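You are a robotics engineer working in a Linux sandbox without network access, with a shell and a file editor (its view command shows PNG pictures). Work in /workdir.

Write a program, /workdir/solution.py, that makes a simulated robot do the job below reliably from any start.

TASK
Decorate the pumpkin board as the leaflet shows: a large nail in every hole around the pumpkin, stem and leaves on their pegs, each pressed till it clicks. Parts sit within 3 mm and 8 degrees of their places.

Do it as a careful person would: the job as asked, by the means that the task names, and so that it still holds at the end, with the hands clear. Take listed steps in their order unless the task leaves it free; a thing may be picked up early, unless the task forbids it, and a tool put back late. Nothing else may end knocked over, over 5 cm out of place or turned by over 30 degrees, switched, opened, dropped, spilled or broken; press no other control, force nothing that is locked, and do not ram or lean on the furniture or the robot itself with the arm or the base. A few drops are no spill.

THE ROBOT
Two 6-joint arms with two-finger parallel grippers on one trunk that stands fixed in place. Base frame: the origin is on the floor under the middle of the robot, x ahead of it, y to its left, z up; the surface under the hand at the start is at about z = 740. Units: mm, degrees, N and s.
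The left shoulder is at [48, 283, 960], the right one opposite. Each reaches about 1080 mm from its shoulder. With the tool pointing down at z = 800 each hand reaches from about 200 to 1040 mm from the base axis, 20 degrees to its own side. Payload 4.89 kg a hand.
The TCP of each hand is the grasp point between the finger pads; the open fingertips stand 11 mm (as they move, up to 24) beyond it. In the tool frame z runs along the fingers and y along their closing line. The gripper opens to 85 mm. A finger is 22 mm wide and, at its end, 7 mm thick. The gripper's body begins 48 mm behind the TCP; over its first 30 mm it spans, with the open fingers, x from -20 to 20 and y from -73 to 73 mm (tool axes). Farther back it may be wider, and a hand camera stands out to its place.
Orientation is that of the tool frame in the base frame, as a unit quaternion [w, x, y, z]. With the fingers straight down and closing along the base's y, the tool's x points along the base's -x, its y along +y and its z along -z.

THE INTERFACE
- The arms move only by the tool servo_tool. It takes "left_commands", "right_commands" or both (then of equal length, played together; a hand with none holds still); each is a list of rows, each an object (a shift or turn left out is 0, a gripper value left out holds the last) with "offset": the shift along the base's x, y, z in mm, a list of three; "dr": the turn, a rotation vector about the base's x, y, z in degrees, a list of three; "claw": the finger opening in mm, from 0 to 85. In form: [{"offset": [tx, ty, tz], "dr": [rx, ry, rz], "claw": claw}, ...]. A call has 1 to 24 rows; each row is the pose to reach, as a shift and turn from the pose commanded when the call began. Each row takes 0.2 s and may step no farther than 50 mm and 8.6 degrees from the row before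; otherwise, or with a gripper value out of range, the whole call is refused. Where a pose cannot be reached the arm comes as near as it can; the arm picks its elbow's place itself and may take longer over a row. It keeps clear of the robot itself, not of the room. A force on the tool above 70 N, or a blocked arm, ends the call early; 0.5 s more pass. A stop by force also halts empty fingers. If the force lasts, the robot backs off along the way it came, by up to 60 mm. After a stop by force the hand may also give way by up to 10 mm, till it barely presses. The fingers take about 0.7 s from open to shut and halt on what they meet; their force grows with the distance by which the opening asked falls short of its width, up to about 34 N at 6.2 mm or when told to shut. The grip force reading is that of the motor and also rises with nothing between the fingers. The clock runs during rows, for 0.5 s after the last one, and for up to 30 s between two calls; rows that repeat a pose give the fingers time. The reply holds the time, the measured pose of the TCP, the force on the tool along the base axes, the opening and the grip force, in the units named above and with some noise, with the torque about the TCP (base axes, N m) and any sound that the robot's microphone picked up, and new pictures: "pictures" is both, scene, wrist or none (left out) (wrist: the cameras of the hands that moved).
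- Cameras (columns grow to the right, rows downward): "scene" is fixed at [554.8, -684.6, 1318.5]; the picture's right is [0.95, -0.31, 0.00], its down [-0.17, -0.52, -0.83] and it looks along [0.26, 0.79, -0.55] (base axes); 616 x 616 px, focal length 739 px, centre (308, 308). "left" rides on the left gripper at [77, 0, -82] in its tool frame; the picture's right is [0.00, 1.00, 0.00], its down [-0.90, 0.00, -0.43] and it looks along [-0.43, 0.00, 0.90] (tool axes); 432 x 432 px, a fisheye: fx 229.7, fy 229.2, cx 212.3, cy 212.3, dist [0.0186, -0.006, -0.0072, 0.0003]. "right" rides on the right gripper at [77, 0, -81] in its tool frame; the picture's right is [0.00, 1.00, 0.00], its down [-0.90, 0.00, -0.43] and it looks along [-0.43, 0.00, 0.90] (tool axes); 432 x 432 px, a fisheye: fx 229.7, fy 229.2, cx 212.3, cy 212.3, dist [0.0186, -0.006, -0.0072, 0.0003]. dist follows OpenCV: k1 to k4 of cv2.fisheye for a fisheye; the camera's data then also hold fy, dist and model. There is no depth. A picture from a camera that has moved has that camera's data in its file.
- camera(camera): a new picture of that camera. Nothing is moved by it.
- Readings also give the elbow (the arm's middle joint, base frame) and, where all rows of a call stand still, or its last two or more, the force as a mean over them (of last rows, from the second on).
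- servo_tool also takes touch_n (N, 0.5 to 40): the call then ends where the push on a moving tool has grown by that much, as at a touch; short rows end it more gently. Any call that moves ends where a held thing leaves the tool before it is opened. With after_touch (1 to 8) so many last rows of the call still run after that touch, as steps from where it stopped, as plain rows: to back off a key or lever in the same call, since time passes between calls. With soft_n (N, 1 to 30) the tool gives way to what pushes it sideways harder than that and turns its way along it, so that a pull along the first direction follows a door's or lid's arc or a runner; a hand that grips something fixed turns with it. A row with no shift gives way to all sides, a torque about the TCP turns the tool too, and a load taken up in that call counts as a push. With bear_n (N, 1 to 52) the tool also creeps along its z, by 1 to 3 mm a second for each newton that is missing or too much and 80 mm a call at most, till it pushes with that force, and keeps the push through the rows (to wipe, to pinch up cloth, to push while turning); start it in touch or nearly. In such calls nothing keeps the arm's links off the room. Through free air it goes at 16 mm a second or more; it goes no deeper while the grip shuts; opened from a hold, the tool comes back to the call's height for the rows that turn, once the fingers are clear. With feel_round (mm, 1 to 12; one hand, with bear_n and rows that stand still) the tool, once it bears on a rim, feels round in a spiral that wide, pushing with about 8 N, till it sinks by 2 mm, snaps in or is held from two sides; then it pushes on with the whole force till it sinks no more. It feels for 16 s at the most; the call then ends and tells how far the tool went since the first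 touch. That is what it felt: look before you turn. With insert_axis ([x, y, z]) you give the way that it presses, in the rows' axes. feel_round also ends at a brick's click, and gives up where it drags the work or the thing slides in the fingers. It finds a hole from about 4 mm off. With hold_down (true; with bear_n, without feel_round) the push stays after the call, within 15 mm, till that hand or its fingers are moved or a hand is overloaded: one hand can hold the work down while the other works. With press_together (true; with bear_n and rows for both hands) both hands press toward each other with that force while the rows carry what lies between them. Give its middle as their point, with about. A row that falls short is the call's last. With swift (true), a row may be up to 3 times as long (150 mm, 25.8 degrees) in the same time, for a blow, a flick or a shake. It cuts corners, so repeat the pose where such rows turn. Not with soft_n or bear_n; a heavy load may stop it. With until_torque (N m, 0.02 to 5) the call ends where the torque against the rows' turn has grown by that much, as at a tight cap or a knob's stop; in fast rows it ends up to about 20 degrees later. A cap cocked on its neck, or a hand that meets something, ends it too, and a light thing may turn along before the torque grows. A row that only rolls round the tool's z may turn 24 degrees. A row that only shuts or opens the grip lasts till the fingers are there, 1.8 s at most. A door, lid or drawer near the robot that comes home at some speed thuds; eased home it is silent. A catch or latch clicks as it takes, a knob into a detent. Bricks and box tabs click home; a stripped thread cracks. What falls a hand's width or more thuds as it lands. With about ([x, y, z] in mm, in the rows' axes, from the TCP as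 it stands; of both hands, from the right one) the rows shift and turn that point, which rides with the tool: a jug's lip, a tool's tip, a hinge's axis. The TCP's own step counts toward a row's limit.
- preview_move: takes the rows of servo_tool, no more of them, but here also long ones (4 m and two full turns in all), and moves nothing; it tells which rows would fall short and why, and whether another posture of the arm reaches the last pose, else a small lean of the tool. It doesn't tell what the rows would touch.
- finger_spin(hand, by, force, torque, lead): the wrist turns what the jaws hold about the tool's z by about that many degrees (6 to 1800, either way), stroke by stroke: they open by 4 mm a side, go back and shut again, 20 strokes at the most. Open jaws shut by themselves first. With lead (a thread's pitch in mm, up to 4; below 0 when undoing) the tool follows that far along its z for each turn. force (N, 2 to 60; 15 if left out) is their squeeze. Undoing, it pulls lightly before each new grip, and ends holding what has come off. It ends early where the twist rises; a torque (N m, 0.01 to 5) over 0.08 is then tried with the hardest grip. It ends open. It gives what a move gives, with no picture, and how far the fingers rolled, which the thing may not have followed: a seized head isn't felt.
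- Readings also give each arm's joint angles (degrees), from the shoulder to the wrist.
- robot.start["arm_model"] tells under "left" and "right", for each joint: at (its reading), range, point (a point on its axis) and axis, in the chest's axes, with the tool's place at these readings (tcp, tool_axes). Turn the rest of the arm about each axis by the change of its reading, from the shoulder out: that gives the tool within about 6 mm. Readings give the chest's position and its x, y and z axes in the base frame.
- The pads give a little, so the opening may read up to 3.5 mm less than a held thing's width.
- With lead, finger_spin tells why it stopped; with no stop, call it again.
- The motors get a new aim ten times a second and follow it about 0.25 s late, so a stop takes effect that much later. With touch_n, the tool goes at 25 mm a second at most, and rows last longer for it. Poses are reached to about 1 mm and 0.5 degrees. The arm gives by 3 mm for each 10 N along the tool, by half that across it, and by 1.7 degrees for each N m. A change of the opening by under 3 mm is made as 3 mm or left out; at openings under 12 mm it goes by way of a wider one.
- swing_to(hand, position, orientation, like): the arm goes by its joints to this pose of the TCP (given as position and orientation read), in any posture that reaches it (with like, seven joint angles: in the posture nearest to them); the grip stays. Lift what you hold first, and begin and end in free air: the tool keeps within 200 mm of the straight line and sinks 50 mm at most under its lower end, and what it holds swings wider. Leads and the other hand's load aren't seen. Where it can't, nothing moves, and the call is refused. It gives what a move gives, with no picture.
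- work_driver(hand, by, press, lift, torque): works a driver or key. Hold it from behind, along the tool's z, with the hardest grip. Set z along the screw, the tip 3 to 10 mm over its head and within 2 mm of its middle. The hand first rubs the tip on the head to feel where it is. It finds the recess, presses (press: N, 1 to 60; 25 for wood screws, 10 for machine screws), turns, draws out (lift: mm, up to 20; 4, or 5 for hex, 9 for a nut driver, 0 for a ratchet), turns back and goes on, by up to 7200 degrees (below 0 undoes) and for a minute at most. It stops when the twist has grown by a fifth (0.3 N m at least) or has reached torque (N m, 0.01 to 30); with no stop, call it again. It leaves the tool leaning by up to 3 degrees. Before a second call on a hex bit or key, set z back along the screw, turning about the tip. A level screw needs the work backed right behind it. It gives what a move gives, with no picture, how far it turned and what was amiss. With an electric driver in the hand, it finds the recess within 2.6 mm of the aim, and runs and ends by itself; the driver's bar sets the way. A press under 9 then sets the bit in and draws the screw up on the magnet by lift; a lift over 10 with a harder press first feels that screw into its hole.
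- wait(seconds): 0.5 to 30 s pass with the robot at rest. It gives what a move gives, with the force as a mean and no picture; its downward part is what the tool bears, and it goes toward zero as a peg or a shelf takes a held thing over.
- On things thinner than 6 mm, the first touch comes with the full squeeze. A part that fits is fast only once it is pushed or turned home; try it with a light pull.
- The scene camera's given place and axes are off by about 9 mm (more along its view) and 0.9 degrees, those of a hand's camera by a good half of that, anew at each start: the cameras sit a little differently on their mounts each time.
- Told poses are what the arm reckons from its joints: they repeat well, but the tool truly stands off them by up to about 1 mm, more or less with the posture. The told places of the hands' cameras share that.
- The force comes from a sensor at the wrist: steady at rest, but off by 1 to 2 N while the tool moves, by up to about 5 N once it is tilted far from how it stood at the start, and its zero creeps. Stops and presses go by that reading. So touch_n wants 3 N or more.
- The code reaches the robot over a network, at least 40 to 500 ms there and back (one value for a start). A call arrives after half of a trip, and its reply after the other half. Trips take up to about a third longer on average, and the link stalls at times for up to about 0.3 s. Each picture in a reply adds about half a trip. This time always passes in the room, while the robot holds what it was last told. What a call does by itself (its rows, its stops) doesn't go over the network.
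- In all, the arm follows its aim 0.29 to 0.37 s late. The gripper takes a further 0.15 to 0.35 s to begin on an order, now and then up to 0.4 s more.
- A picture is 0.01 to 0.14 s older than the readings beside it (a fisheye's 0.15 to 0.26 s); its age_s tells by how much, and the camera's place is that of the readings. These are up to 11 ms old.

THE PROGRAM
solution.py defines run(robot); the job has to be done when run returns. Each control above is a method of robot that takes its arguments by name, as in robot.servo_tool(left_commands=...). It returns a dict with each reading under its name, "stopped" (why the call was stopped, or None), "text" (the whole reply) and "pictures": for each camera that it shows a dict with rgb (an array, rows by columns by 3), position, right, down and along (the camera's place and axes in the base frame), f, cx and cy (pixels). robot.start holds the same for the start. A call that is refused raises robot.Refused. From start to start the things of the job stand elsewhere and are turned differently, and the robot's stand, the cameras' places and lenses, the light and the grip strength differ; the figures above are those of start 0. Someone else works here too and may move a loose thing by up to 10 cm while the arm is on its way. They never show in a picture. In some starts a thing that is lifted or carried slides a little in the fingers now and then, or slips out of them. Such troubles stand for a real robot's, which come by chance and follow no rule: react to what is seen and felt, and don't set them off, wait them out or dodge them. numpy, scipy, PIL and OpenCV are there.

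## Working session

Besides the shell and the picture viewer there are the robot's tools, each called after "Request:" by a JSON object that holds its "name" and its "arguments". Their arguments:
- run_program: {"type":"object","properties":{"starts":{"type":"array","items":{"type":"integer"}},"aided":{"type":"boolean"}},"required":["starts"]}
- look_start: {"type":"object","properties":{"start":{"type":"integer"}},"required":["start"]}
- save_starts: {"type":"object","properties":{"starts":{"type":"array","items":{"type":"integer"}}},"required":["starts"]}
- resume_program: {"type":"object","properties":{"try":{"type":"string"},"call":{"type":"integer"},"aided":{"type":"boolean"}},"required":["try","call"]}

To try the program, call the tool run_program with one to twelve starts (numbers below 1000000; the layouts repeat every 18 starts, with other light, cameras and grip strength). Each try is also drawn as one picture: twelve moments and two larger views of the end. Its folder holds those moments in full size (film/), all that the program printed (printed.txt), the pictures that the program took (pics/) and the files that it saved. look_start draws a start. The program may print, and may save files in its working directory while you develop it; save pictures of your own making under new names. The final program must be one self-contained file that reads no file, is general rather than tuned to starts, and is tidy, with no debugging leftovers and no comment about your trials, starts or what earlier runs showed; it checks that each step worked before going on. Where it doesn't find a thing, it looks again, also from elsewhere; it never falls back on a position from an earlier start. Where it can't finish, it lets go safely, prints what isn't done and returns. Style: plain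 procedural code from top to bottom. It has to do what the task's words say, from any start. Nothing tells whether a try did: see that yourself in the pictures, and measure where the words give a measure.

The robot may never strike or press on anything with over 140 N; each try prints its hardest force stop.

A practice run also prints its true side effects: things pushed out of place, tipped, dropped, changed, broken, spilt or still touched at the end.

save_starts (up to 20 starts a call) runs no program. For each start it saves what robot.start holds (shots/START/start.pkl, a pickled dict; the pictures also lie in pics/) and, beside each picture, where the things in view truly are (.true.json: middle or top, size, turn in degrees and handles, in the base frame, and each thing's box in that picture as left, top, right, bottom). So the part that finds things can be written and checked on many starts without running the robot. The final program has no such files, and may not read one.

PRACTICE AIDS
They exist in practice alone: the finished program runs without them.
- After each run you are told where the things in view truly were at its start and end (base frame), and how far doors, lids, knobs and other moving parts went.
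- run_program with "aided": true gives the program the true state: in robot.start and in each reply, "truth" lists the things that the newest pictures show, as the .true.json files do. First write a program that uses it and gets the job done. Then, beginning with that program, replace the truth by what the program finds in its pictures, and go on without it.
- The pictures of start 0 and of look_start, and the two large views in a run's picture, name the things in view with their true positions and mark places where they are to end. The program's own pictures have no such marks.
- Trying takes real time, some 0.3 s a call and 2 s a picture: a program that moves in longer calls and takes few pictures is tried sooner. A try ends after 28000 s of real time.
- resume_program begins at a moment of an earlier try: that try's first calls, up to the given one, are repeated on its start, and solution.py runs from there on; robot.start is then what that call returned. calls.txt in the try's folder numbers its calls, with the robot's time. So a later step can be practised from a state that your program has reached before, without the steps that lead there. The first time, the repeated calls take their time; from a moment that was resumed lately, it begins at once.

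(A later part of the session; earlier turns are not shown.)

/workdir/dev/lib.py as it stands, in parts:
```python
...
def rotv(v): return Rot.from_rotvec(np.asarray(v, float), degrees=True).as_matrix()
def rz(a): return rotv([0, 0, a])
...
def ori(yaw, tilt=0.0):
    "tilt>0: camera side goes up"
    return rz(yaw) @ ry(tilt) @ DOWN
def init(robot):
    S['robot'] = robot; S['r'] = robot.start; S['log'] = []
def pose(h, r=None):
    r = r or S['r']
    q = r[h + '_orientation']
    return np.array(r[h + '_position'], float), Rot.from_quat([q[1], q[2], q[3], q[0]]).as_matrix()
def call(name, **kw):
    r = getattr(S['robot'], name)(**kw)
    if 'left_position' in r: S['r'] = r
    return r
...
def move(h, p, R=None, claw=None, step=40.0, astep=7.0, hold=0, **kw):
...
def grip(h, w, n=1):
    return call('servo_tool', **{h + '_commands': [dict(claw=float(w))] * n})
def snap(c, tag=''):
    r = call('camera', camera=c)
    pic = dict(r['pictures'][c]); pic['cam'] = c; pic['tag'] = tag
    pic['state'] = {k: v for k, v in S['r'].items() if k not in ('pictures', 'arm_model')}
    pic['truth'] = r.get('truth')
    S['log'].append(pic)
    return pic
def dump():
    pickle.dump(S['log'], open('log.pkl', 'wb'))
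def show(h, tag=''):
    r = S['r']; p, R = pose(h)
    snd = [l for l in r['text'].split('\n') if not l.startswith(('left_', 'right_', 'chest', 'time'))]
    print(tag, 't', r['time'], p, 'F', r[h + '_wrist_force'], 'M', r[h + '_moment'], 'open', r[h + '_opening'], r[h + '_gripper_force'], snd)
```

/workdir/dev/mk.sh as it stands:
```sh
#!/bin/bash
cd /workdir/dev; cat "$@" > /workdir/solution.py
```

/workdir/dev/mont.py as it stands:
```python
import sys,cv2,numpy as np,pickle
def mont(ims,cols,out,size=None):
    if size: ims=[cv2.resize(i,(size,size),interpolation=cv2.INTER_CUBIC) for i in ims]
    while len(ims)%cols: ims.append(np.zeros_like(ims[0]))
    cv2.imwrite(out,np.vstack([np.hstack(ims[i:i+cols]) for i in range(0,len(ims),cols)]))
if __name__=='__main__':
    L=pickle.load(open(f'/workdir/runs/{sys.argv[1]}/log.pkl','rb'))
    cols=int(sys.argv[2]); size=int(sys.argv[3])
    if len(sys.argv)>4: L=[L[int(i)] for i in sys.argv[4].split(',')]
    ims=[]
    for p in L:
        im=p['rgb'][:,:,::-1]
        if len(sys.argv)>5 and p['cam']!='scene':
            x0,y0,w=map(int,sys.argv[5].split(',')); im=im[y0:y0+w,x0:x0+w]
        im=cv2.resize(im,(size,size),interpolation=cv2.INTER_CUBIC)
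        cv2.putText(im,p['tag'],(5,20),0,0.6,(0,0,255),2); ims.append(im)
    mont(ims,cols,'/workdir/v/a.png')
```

View /workdir/v/a.png

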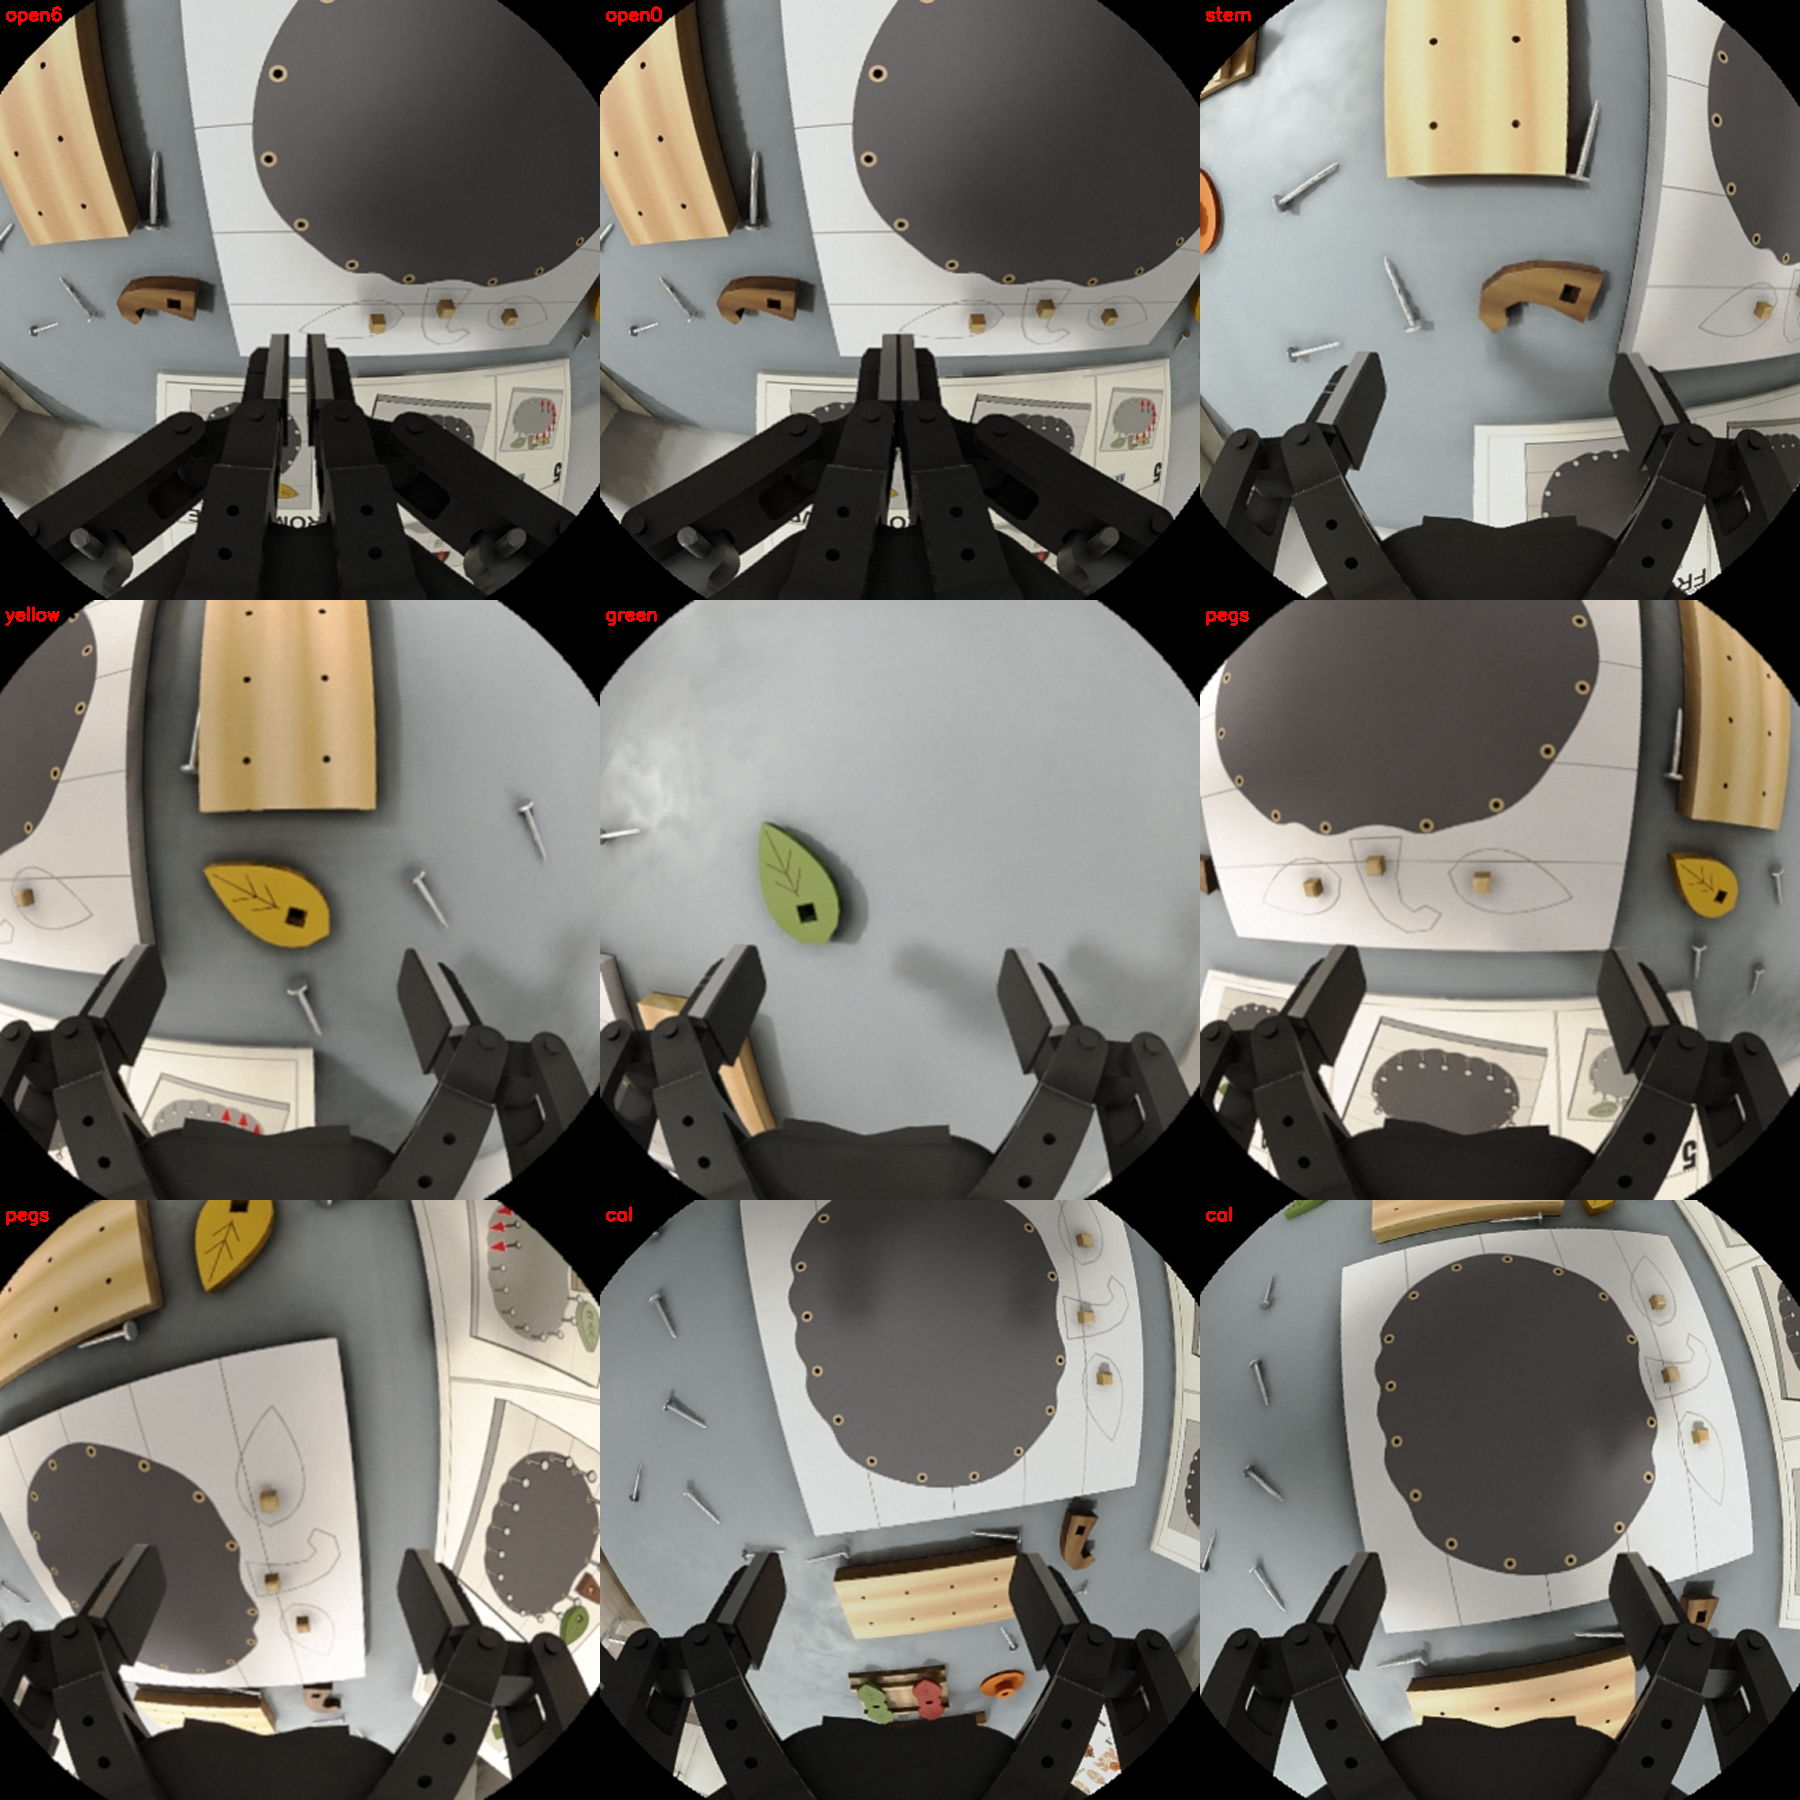

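```bash
cd /workdir/dev; cat > vis.py <<'EOF'
def cam_of(pic):
    "camera centre and axes (columns right, down, along)"
    if 'C' in pic: return pic['C'], pic['A']
    A = np.array([pic['right'], pic['down'], pic['along']], float).T
    u, _, vt = np.linalg.svd(A)
    return np.array(pic['position'], float), u @ vt
def lens(pic, q):
    if pic.get('model') != 'fisheye':
        z = np.maximum(q[..., 2], 1e-6)
        return np.stack([pic['cx'] + pic['f'] * q[..., 0] / z, pic['cy'] + pic['f'] * q[..., 1] / z], -1)
    r = np.hypot(q[..., 0], q[..., 1]) + 1e-9
    t = np.arctan2(r, q[..., 2]); k = pic['dist']; t2 = t * t
    s = t * (1 + t2 * (k[0] + t2 * (k[1] + t2 * (k[2] + t2 * k[3])))) / r
    return np.stack([pic['cx'] + pic['f'] * s * q[..., 0], pic['cy'] + pic['fy'] * s * q[..., 1]], -1)
def project(pic, P):
    C, A = cam_of(pic)
    return lens(pic, (np.asarray(P, float) - C) @ A)
def rays(pic, uv):
    uv = np.asarray(uv, float)
    x = (uv[..., 0] - pic['cx']) / pic['f']; y = (uv[..., 1] - pic['cy']) / pic.get('fy', pic['f'])
    if pic.get('model') != 'fisheye':
        d = np.stack([x, y, np.ones_like(x)], -1); d /= np.linalg.norm(d, axis=-1, keepdims=True)
    else:
        r = np.hypot(x, y) + 1e-9; t = r.copy(); k = pic['dist']
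        for _ in range(8):
            t2 = t * t; t = r / (1 + t2 * (k[0] + t2 * (k[1] + t2 * (k[2] + t2 * k[3]))))
        d = np.stack([np.sin(t) * x / r, np.sin(t) * y / r, np.cos(t)], -1)
    return d @ cam_of(pic)[1].T
def on_plane(pic, uv, z):
    C = cam_of(pic)[0]; d = rays(pic, uv)
    return C + d * ((z - C[2]) / d[..., 2])[..., None]
def sample(pic, P, img=None, interp=cv2.INTER_CUBIC):
    uv = project(pic, P).astype(np.float32)
    return cv2.remap(pic['rgb'] if img is None else img, uv[..., 0], uv[..., 1], interp)
def grid(c, half, res, z, yaw=0):
    a = np.arange(-half, half + res / 2, res)
    X, Y = np.meshgrid(a, -a)
    return np.stack([X, Y, 0 * X], -1) @ rz(yaw).T + [c[0], c[1], z]
EOF
cat > cal1.py <<'EOF'
exec(open('lib.py').read()); exec(open('vis.py').read())
from scipy.optimize import least_squares
from scipy.ndimage import maximum_filter
L=pickle.load(open('../runs/004_start7/log.pkl','rb'))
def ring_t(res,half=4.5):
    a=np.arange(-half,half+res/2,res); X,Y=np.meshgrid(a,a); r=np.hypot(X,Y)
    t=np.where(r<1.7,-0.7,np.where(r<3.3,1.0,0)).astype(np.float32)
    return cv2.GaussianBlur(t,(0,0),0.5/res)
def rings(pic,c=(810,25),half=140,z=760,res=0.4,thr=0.6):
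    G=grid(c,half,res,z); im=sample(pic,G).astype(np.float32)
    g=im[...,0]*1.5-im[...,2]*0.5
    T=ring_t(res); m=cv2.matchTemplate(g,T,cv2.TM_CCOEFF_NORMED); k=T.shape[0]//2
    out=[]
    for i,j in zip(*np.nonzero((m==maximum_filter(m,15))&(m>thr))):
        if min(i,j)<1 or i>=m.shape[0]-1 or j>=m.shape[1]-1: continue
        di=0.5*(m[i-1,j]-m[i+1,j])/(m[i-1,j]-2*m[i,j]+m[i+1,j]); dj=0.5*(m[i,j-1]-m[i,j+1])/(m[i,j-1]-2*m[i,j]+m[i,j+1])
        p=G[i+k,j+k]+[dj*res,-di*res,0]; out.append((p,m[i,j]))
    return out
if __name__=='__main__':
    H=np.array([p for p,s in rings(L[0],thr=0.7)]); print(len(H))
    ang=np.arctan2(H[:,1]-25,H[:,0]-790); H=H[np.argsort(ang%(2*np.pi))]; print(H)
    obs=[]
    for i,p in enumerate(L):
        if p['tag'] not in('cal','pegs'): continue
        R=rings(p); n=0
        for q,s in R:
            d=np.linalg.norm(H-q,axis=1)
            if d.min()<13 and s>0.7: obs.append((i,d.argmin(),project(p,q))); n+=1
        C,A=cam_of(p); tp,tR=pose(p['cam'],p['state'])
        print(i,p['cam'],len(R),n,tR.T@(C-tp),Rot.from_matrix(tR.T@A).as_rotvec(degrees=True))
    pickle.dump((H,obs),open('obs.pkl','wb'))
EOF
python3 cal1.py
```

```text
12
[[827.37 110.04 760.  ]
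 [796.37 125.08 760.  ]
 [762.21 123.98 760.  ]
 [732.17 107.41 760.  ]
 [713.89  78.46 760.  ]
 [712.09  46.12 760.  ]
 [711.7   12.16 760.  ]
 [717.81 -19.95 760.  ]
 [733.   -49.87 760.  ]
 [762.99 -66.31 760.  ]
 [796.83 -70.77 760.  ]
 [828.09 -58.02 760.  ]]
0 right 15 12 [ 76.6   -0.85 -80.7 ] [-20.13 -19.95  88.37]
1 right 15 12 [ 76.4   -0.09 -80.5 ] [-20.04 -20.05  88.36]
2 right 13 9 [ 76.66   0.35 -80.74] [-19.93 -20.04  88.34]
3 right 16 12 [ 77.33  -0.24 -80.46] [-20.08 -20.03  88.46]
4 right 15 10 [ 76.99  -0.11 -80.55] [-19.98 -20.06  88.34]
5 right 10 8 [ 76.94   0.02 -80.79] [-19.99 -20.01  88.29]
6 right 16 12 [ 76.89   0.   -80.87] [-20.01 -19.88  88.33]
7 right 14 9 [ 76.96   0.54 -80.48] [-20.01 -19.94  88.33]
8 right 16 12 [ 76.74   0.39 -80.9 ] [-19.96 -20.01  88.38]
9 right 13 9 [ 76.57  -0.03 -80.97] [-20.1  -19.97  88.46]
10 right 8 4 [ 77.25  -0.27 -80.33] [-20.09 -19.96  88.29]
21 left 12 10 [ 76.5    0.56 -81.1 ] [-19.94 -20.05  88.31]
22 left 14 11 [ 76.6  -0.3 -80.9] [-20.05 -19.97  88.33]
23 left 10 8 [ 76.56   0.06 -81.04] [-20.02 -19.99  88.36]
24 left 15 11 [ 77.02  -0.04 -81.08] [-20.08 -19.95  88.26]
25 left 15 9 [ 76.98   0.4  -80.95] [-19.84 -20.02  88.31]
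26 left 10 8 [ 76.83   0.07 -80.93] [-19.96 -19.89  88.34]
27 left 16 7 [ 76.99  -0.43 -80.8 ] [-20.03 -19.95  88.33]
28 left 14 0 [ 77.    -0.31 -80.66] [-20.07 -19.99  88.39]
29 left 16 7 [ 76.74  -0.02 -80.48] [-20.   -20.01  88.41]
30 left 10 4 [ 76.36  -0.21 -80.95] [-20.05 -19.92  88.31]
31 left 5 3 [ 76.71  -0.23 -80.66] [-20.05 -19.96  88.36]
46 left 10 5 [ 76.42   0.08 -80.8 ] [-20.09 -20.01  88.33]
47 left 11 5 [ 76.61   0.07 -80.69] [-19.95 -19.99  88.3 ]
48 left 9 4 [ 76.84   0.21 -80.9 ] [-20.04 -19.95  88.3 ]
49 left 7 3 [ 76.82  -0.25 -80.82] [-19.96 -19.96  88.31]
```

```bash
cd /workdir/dev; cat > cal2.py <<'EOF'
exec(open('cal1.py').read().split("if __name__")[0])
H=np.array([p for p,s in rings(L[8],thr=0.6)]); print(len(H))
ang=np.arctan2(H[:,1]-25,H[:,0]-790); H=H[np.argsort(ang%(2*np.pi))]
idx=[i for i,p in enumerate(L) if p['tag'] in('cal','pegs')]
base={i:cam_of(p) for i,p in enumerate(L)}
def setcam(d):
    for i,p in enumerate(L):
        x=d[:6] if p['cam']=='right' else d[6:12]
        C,A=base[i]; p['C']=C+A@x[:3]; p['A']=A@rotv(x[3:6])
d=np.zeros(13); d[12]=760
def local_ring(pic,c,z,res=0.25,half=9):
    out=rings(pic,c,half,z,res,0.6)
    return max(out,key=lambda o:o[1]) if out else None
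for it in range(4):
    setcam(d); obs=[]
    for i in idx:
        p=L[i]
        for j in range(16):
            uv=project(p,H[j])
            if not(8<uv[0]<424 and 8<uv[1]<424): continue
            o=local_ring(p,H[j],d[12],half=17 if it<2 else 8)
            if o and o[1]>0.65: obs.append((i,j,project(p,o[0])))
    def res(x,lensfree=False):
        setcam(x[:13]); HH=np.c_[x[13:45].reshape(16,2),np.full(16,x[12])]
        if lensfree:
            for p in L: p['f']=229.7+x[45]; p['fy']=229.2+x[46]; p['cx']=212.3+x[47]; p['cy']=212.3+x[48]
        return np.concatenate([project(L[i],HH[j])-uv for i,j,uv in obs])
    s=least_squares(res,np.r_[d,H[:,:2].ravel()],loss='soft_l1',f_scale=0.3)
    d=s.x[:13]; H=np.c_[s.x[13:45].reshape(16,2),np.full(16,d[12])]
    print(len(obs),d,np.sqrt(np.mean(s.fun**2)),np.median(abs(s.fun)))
for i in idx:
    e=np.array([s.fun[2*k:2*k+2] for k,o in enumerate(obs) if o[0]==i]); print(i,len(e),e.mean(0),e.std(0))
s2=least_squares(res,np.r_[s.x,0,0,0,0],loss='soft_l1',f_scale=0.3,args=(True,))
print(s2.x[:13],s2.x[45:],np.sqrt(np.mean(s2.fun**2)))
print((H-[810,25,0])@rz(-90))
pickle.dump((d,H),open('cal7.pkl','wb'))
EOF
python3 cal2.py
```

```text
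16
261 [ -0.62   1.42   5.64  -0.04  -0.18   0.11   5.42   3.61  10.02  -0.48  -0.08  -0.26 758.09] 0.23441471299524166 0.1481059156356963
280 [ -0.63   1.46   5.63  -0.03  -0.17   0.1    5.5    3.58  10.02  -0.49  -0.1   -0.27 758.06] 0.23819566627508756 0.16026446862748855
280 [ -0.63   1.46   5.63  -0.03  -0.17   0.1    5.49   3.59  10.02  -0.49  -0.1   -0.27 758.06] 0.23792922586020887 0.16236418870624902
280 [ -0.63   1.46   5.63  -0.03  -0.17   0.1    5.49   3.59  10.02  -0.49  -0.1   -0.27 758.06] 0.23789148041617886 0.1626662104520875
0 12 [0.09 0.08] [0.12 0.05]
1 15 [-0.16  0.08] [0.17 0.1 ]
2 11 [-0.41  0.02] [0.11 0.08]
3 16 [-0.17 -0.07] [0.14 0.11]
4 14 [ 0.16 -0.16] [0.1  0.08]
5 10 [-0.31 -0.19] [0.13 0.07]
6 15 [-0.01  0.27] [0.09 0.05]
7 13 [ 0.07 -0.  ] [0.04 0.1 ]
8 16 [ 0.34 -0.  ] [0.15 0.09]
9 9 [ 0.27 -0.01] [0.18 0.09]
10 6 [ 0.04 -0.1 ] [0.23 0.1 ]
21 11 [ 0.2  -0.23] [0.12 0.07]
22 11 [ 0.38 -0.25] [0.2  0.13]
23 8 [ 0.14 -0.19] [0.05 0.05]
24 13 [-0.23 -0.43] [0.1  0.05]
25 12 [-0.09  0.06] [0.11 0.08]
26 10 [-0.11  0.22] [0.06 0.05]
27 13 [0.23 0.31] [0.11 0.11]
28 12 [0.23 0.22] [0.06 0.06]
29 13 [-0.05  0.07] [0.09 0.08]
30 4 [ 0.38 -0.15] [0.06 0.12]
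31 4 [0.03 0.32] [0.07 0.06]
46 10 [-0.32 -0.3 ] [0.1  0.16]
47 8 [-0.26  0.04] [0.11 0.04]
48 7 [-0.13  0.46] [0.05 0.07]
49 7 [-0.21 -0.11] [0.12 0.25]
[ -0.76   1.48   5.38  -0.09  -0.35   0.09   5.45   3.65   9.79  -0.53  -0.3   -0.3  758.05] [ 0.26  0.29 -0.83  0.25] 0.236434321672666
[[-27.31  54.77 758.06]
 [-60.    45.38 758.06]
 [-82.4   20.4  758.06]
 [-97.33 -10.3  758.06]
 [-96.27 -43.92 758.06]
 [-79.91 -73.62 758.06]
 [-51.39 -91.79 758.06]
 [-19.61 -93.68 758.06]
 [ 13.99 -94.16 758.06]
 [ 45.78 -88.27 758.06]
 [ 75.33 -73.31 758.06]
 [ 91.62 -43.75 758.06]
 [ 96.23 -10.18 758.06]
 [ 83.4   20.77 758.06]
 [ 58.44  44.05 758.06]
 [ 26.75  53.2  758.06]]
```

```bash
cd /workdir/dev; cat > rect1.py <<'EOF'
exec(open('lib.py').read()); exec(open('vis.py').read())
from mont import mont
L=pickle.load(open('../runs/004_start7/log.pkl','rb'))
d,H=pickle.load(open('cal7.pkl','rb'))
for p in L:
    x=d[:6] if p['cam']=='right' else d[6:12]
    C,A=cam_of(p); p['C']=C+A@x[:3]; p['A']=A@rotv(x[3:6])
if __name__=='__main__':
    def gridlines(im,half,res,step=10):
        for a in np.arange(-half,half+1,step):
            k=int(round((a+half)/res)); c=(0,0,255) if a==0 else (255,128,0)
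            im[k:k+1,::4]=c; im[::4,k:k+1]=c
        return im
    rows=[]
    for z in (758,767):
        G=grid((810+85,25),90,0.1,z,-90)[500:1300]
        im=np.median([sample(L[i],G) for i in (46,49,47,6,8,27,29)],0).astype(np.uint8)[...,::-1].copy()
        im[::100,::4]=(255,128,0); im[::4,::100]=(255,128,0); im[400,::2]=(0,0,255); im[::2,900]=(0,0,255)
        rows.append(im)
    cv2.imwrite('../v/a.png',np.vstack(rows))
    ims=[]
    for ids,c in (((17,18,19,20),(886,-150)),((38,39,40,41),(890,212)),((42,43,44,45),(625,312))):
        G=grid(c,45,0.15,752)
        ims.append(gridlines(np.median([sample(L[i],G) for i in ids],0).astype(np.uint8)[...,::-1].copy(),45,0.15))
    mont(ims,3,'../v/b.png')
EOF
python3 rect1.py
```

```text
(no output)
```

View /workdir/v/a.png

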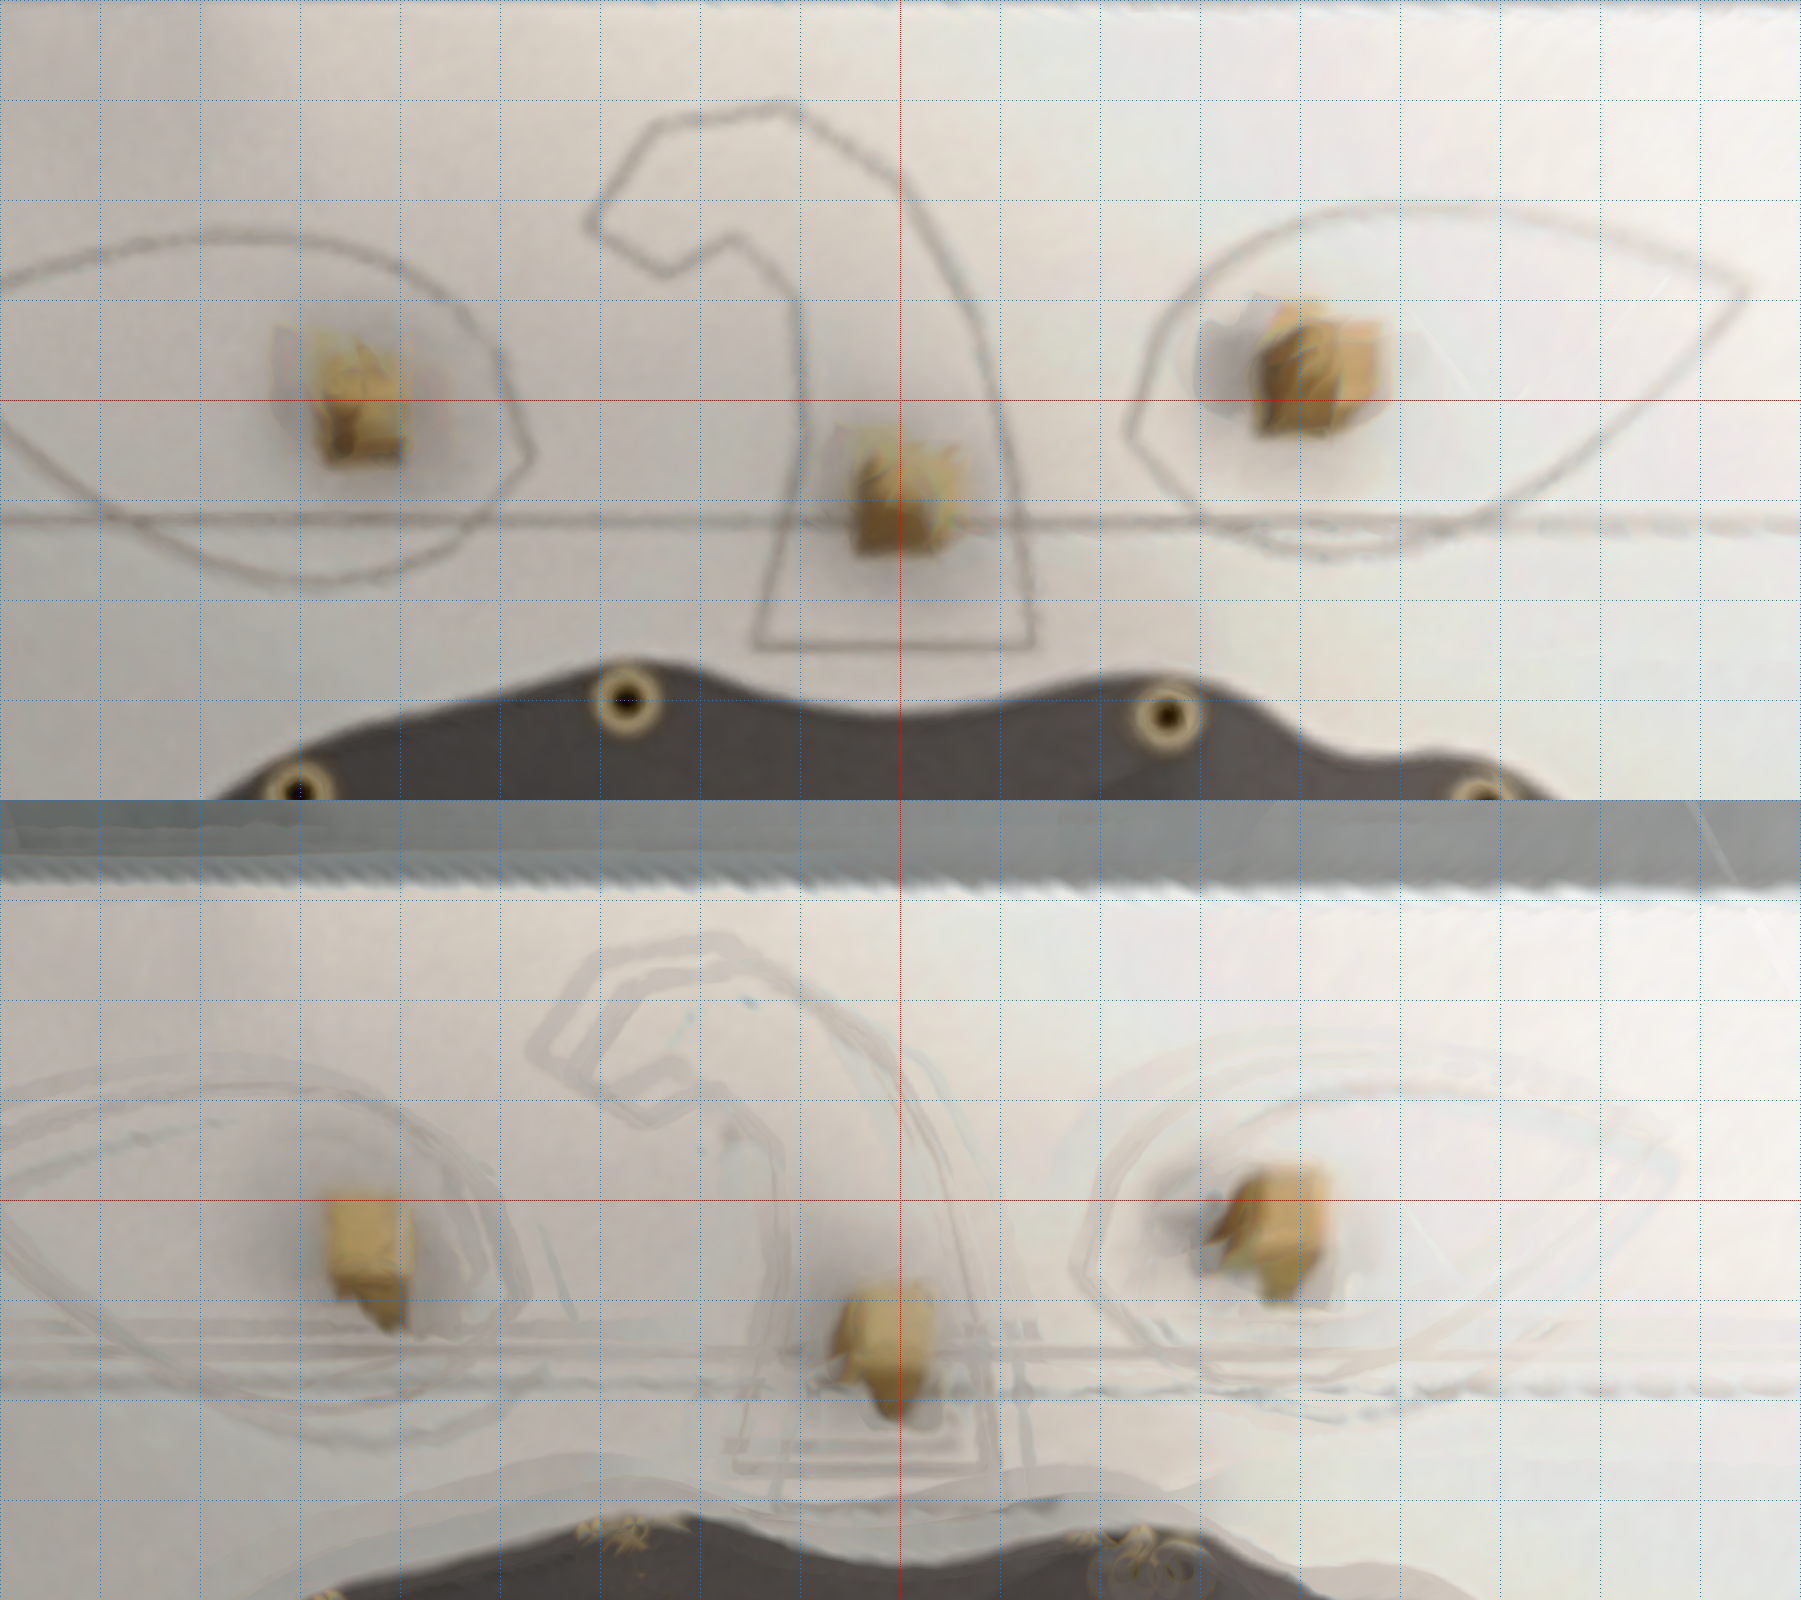

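View /workdir/v/b.png

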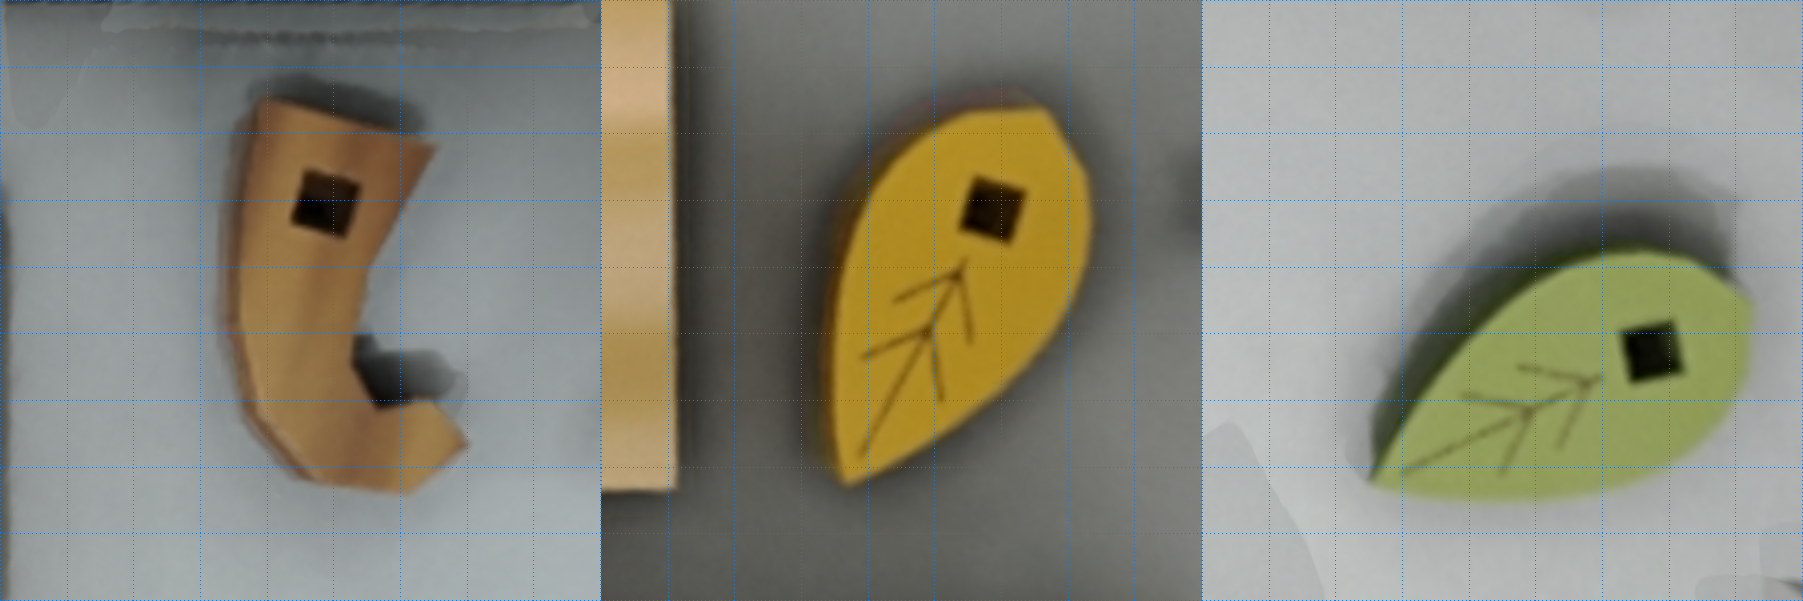

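```bash
cd /workdir/dev; cat > t.py <<'EOF'
exec(open('rect1.py').read().split("if __name__")[0])
L3=pickle.load(open('../runs/003_start7/log.pkl','rb'))
p=L3[3]; C,A=cam_of(p); p['C']=C+A@d[:3]; p['A']=A@rotv(d[3:6])
ims=[]
for c in ((604,6),(605,84),(589,-69)):
  for z in (742,745.5):
    G=grid(c,30,0.1,z); im=sample(p,G)[...,::-1].copy()
    im[::100,::4]=(255,128,0); im[::4,::100]=(255,128,0); im[300,::2]=(0,0,255); im[::2,300]=(0,0,255); ims.append(im)
mont(ims[::2]+ims[1::2],3,'../v/a.png'); print(p['C'])
EOF
python3 t.py
```

```text
[537.81  32.93 866.62]
```

View /workdir/v/a.png

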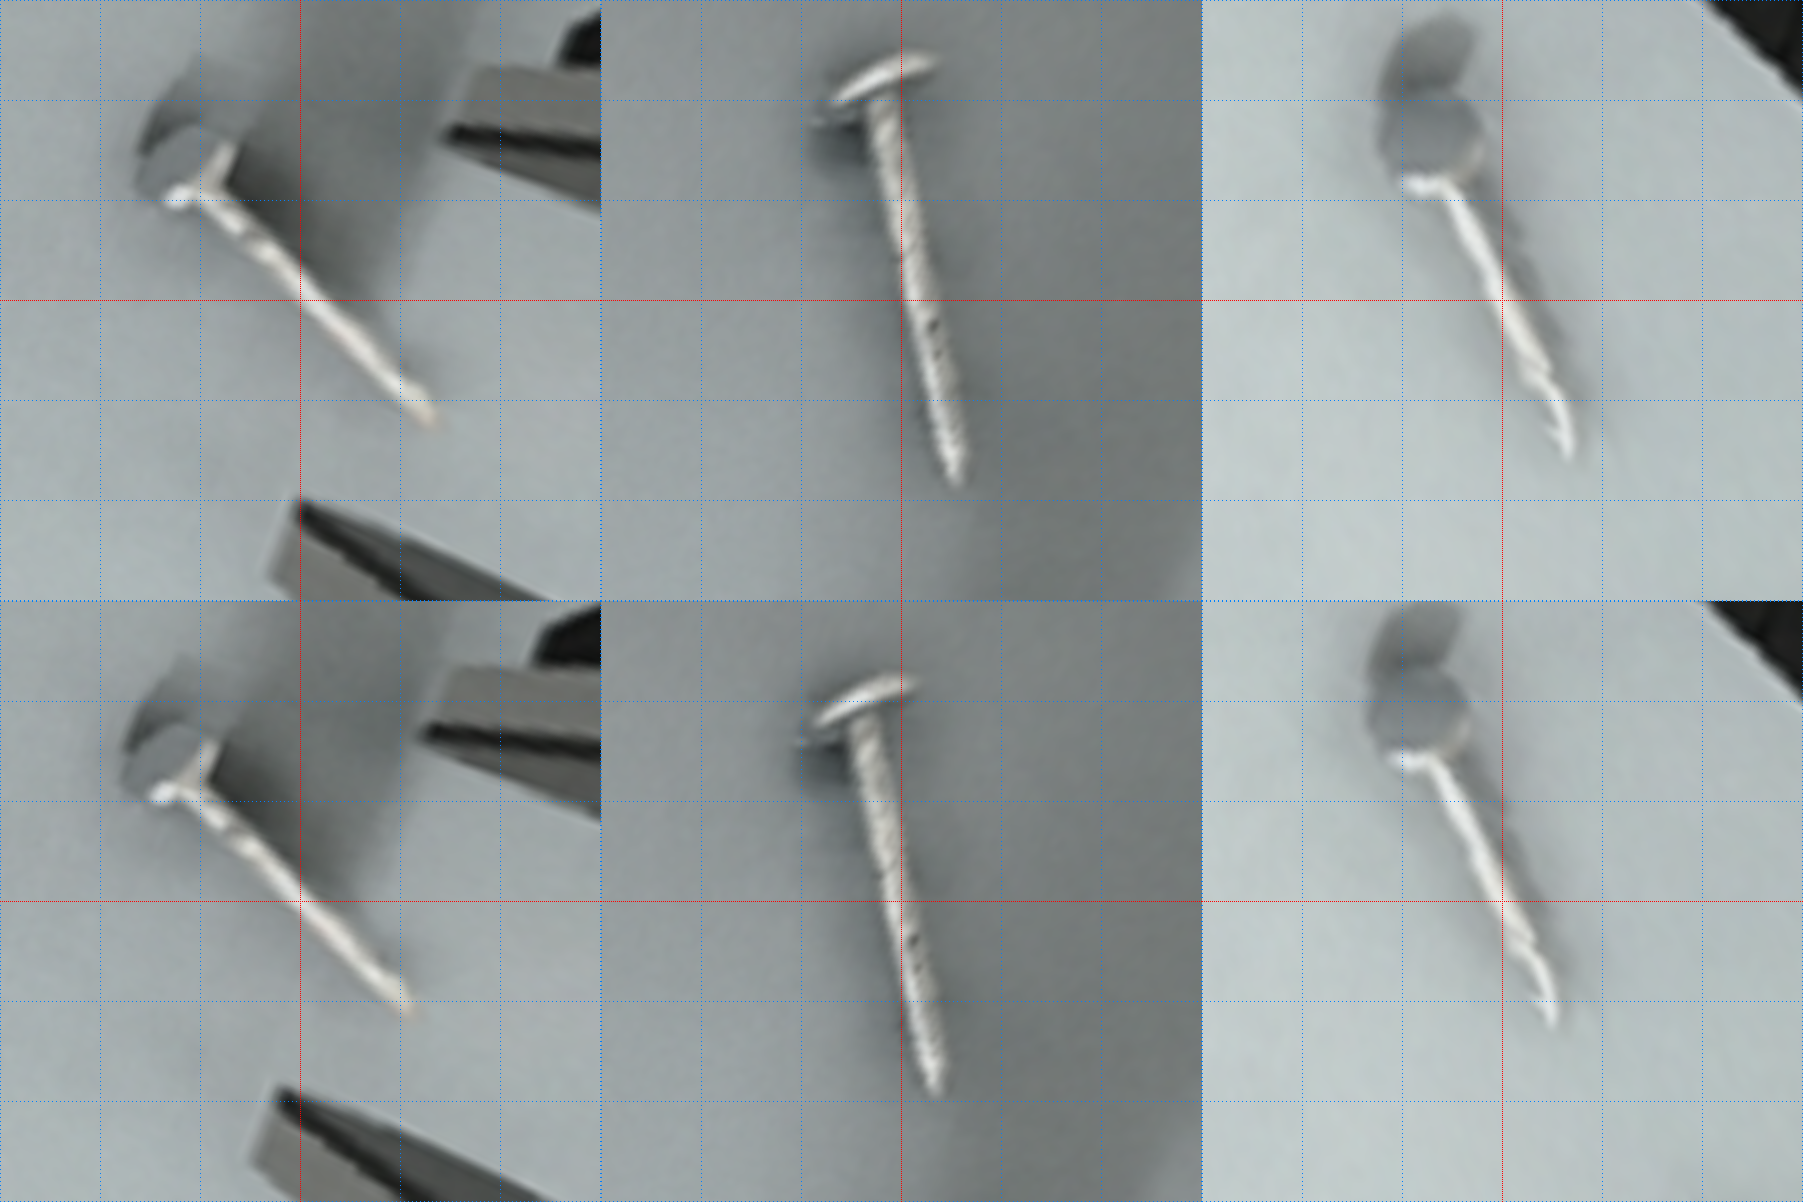

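```bash
cd /workdir/dev; cat > e3.py <<'EOF'
def down(h, dz, n=3.0, step=1.0, **kw):
    k=int(np.ceil(abs(dz)/step)); k=min(k,24)
    return call('servo_tool', **{h+'_commands':[dict(offset=[0,0,-dz*(i+1)/k]) for i in range(k)]}, touch_n=n, **kw)
def run(robot):
    init(robot); h='right'
    move(h,[540,-130,800],ori(0))
    for w in (0,8,14,25,40,60):
        move(h,[540,-130,772],ori(0),claw=w,hold=3); r=down(h,18); show(h,'touch%d'%w)
    grip(h,0)
    for t in (25,-25,50):
        R=ori(0,t); c=np.array([-11*np.sign(t),0,24])
        move(h,[540,-130,790],R); move(h,np.array([540,-130,747])-R@c,R,hold=2); r=down(h,14); show(h,'tilt%d'%t); print('corner z',(pose(h)[0]+pose(h)[1]@c))
        move(h,[540,-130,790],R)
    snap('scene')
    move(h,[560,-100,800],ori(0),claw=22)
    hd=np.array([580.5,-50.2,745.5]); R=ori(-66.3)
    move(h,hd+[0,0,50],R,hold=1); snap(h,'above')
    move(h,hd+[0,0,19.5],R,hold=1); snap(h,'at'); grip(h,0); show(h,'head grip'); snap(h,'grip')
    move(h,hd+[0,0,60],R,hold=1); show(h,'lifted'); snap(h,'lifted')
    move(h,hd+[0,0,20],R,hold=1); show(h,'down'); grip(h,22); move(h,hd+[0,0,80],R,hold=1);
    hd=np.array([589.8,18.5,745.5]); n=rz(-42)@[1,0,0]
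    R=ori(138,50); c=np.array([-11,0,24]); P=hd+n*15; P[2]=740.5
    move(h,P-R@c+[0,0,50],R,claw=14); move(h,P-R@c+[0,0,5],R,hold=1); snap(h,'above'); move(h,P-R@c,R,hold=1); show(h,'at'); grip(h,0); show(h,'shank grip'); snap(h,'grip')
    move(h,P-R@c+[0,0,60],R,hold=1); show(h,'lifted'); snap(h,'lifted')
    move(h,[700,-20,830],ori(40,-34),hold=1); show(h,'turned'); snap(h,'turned')
    move('left',[690,160,850],ori(-90,-35)); snap('left','look'); snap('scene')
    dump()
EOF
./mk.sh lib.py e3.py
```

```text
(no output)
```

Request:
{"name": "run_program", "arguments": {"starts": [7]}}

```text
start 7: the program ran to its end; ended at 108 s after 56 calls; force stops 0; side effects: none; picture: runs/005_start7/film.png
truly, at the start (base frame, mm): drilled pumpkin board middle [810.0, 25.0, 753.0], turned -90.0 degrees; large nail middle [605.0, 84.0, 743.0], turned -6.0 degrees; large nail middle [899.0, 293.0, 743.0], turned -29.0 degrees; large nail middle [961.0, 232.0, 743.0], turned 89.0 degrees; large nail middle [817.0, 180.0, 743.0], turned -118.0 degrees; large nail middle [589.0, -69.0, 743.0], turned -132.0 degrees; large nail middle [603.0, 177.0, 743.0], turned 159.0 degrees; large nail middle [860.0, 356.0, 743.0], turned 108.0 degrees; large nail middle [990.0, 315.0, 743.0], turned 93.0 degrees; large nail middle [817.0, -131.0, 743.0], turned 98.0 degrees; large nail middle [604.0, 6.0, 743.0], turned -112.0 degrees; large nail middle [630.0, -118.0, 743.0], turned 66.0 degrees; large nail middle [893.0, -220.0, 743.0], turned 130.0 degrees; large nail middle [931.0, -283.0, 743.0], turned 35.0 degrees; large nail middle [523.0, -33.0, 743.0], turned 116.0 degrees; large nail middle [834.0, -265.0, 743.0], turned 45.0 degrees
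truly, at the end (base frame, mm): drilled pumpkin board middle [810.0, 25.0, 753.0], turned -90.0 degrees; large nail middle [605.0, 84.0, 743.0], turned -6.0 degrees; large nail middle [899.0, 293.0, 743.0], turned -29.0 degrees; large nail middle [961.0, 232.0, 743.0], turned 89.0 degrees; large nail middle [817.0, 180.0, 743.0], turned -118.0 degrees; large nail middle [588.0, -68.0, 743.0], turned -133.0 degrees; large nail middle [603.0, 177.0, 743.0], turned 159.0 degrees; large nail middle [860.0, 356.0, 743.0], turned 108.0 degrees; large nail middle [990.0, 315.0, 743.0], turned 93.0 degrees; large nail middle [817.0, -131.0, 743.0], turned 98.0 degrees; large nail middle [604.0, 6.0, 743.0], turned -112.0 degrees; large nail middle [630.0, -118.0, 743.0], turned 66.0 degrees; large nail middle [893.0, -220.0, 743.0], turned 130.0 degrees; large nail middle [931.0, -283.0, 743.0], turned 35.0 degrees; large nail middle [523.0, -33.0, 743.0], turned 116.0 degrees; large nail middle [834.0, -265.0, 743.0], turned 45.0 degrees
180.0]", "stopped in row 10 (right hand): the force on the tool changed by as much as was asked; the commanded pose now lies on the row's line, as far along as the tool got"]
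corner z [ 540.35 -130.34  740.4 ]
tilt-25 t 52.1 [ 540.  -129.8  766.6] F [-0.4, -0.7, 0.3] M [0.07, -0.13, 0.07] open 0.0 30.0 ["right joints allow a turn about the tool's z of: [150.0, -190.0]", "stopped in row 10 (right hand): the force on the tool changed by as much as was asked; the commanded pose now lies on the row's line, as far along as the tool got"]
corner z [ 540.15 -129.7   740.2 ]
tilt50 t 61.7 [ 551.8 -130.2  764.2] F [-0.2, 0.9, 3.3] M [-0.01, -0.27, 0.08] open 0.0 29.9 ["right joints allow a turn about the tool's z of: [160.0, -180.0]", "stopped in row 9 (right hand): the force on the tool changed by as much as was asked; the commanded pose now lies on the row's line, as far along as the tool got"]
corner z [ 540.42 -130.2   740.38]
head grip t 74.7 [580.5 -50.7 764.9] F [0.4, -0.3, 0.5] M [0.04, 0.05, 0.01] open 10.4 38.3 ["right joints allow a turn about the tool's z of: [80.0, -260.0]"]
lifted t 77.2 [581.1 -50.5 806. ] F [-0.1, -0.2, -0.4] M [0.04, -0.01, 0.0] open 10.4 38.8 ["right joints allow a turn about the tool's z of: [80.0, -260.0]"]
down t 79.6 [579.9 -49.7 764.9] F [-0.4, 0.0, 0.8] M [-0.01, -0.05, 0.02] open 10.4 38.7 ["right joints allow a turn about the tool's z of: [80.0, -260.0]"]
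at t 90.2 [590.5 -16.5 818.4] F [-0.7, -0.8, -1.2] M [0.03, -0.22, 0.09] open 14.4 0.0 ['right hand out of reach, approached as far as the arm can: row 1 (row 1: joint 6 at its end (1 is at the shoulder); short by 6.0 mm and 6.0 degrees)', "right joints allow a turn about the tool's z of: [0.0, -350.0]"]
shank grip t 91.9 [590.4 -16.6 818.3] F [-0.9, -1.5, -1.0] M [0.12, -0.23, 0.15] open 0.0 28.9 ["right joints allow a turn about the tool's z of: [0.0, -350.0]"]
lifted t 93.9 [590.6 -17.7 818.4] F [-1.0, -1.2, -0.7] M [0.1, -0.23, 0.12] open 0.0 28.6 ['right hand out of reach, approached as far as the arm can: row 1 (row 1: joint 6 at its end (1 is at the shoulder); short by 4.0 mm and 6.0 degrees)', "right joints allow a turn about the tool's z of: [0.0, -350.0]"]
turned t 101.3 [597.4 -24.4 818.6] F [-1.3, -0.7, -0.6] M [0.02, -0.24, 0.09] open 0.0 28.9 ['right hand out of reach, approached as far as the arm can: row 1 (row 1: joint 6 at its end (1 is at the shoulder); short by 3.0 mm and 7.0 degrees)', "right joints allow a turn about the tool's z of: [0.0, -350.0]"]
```

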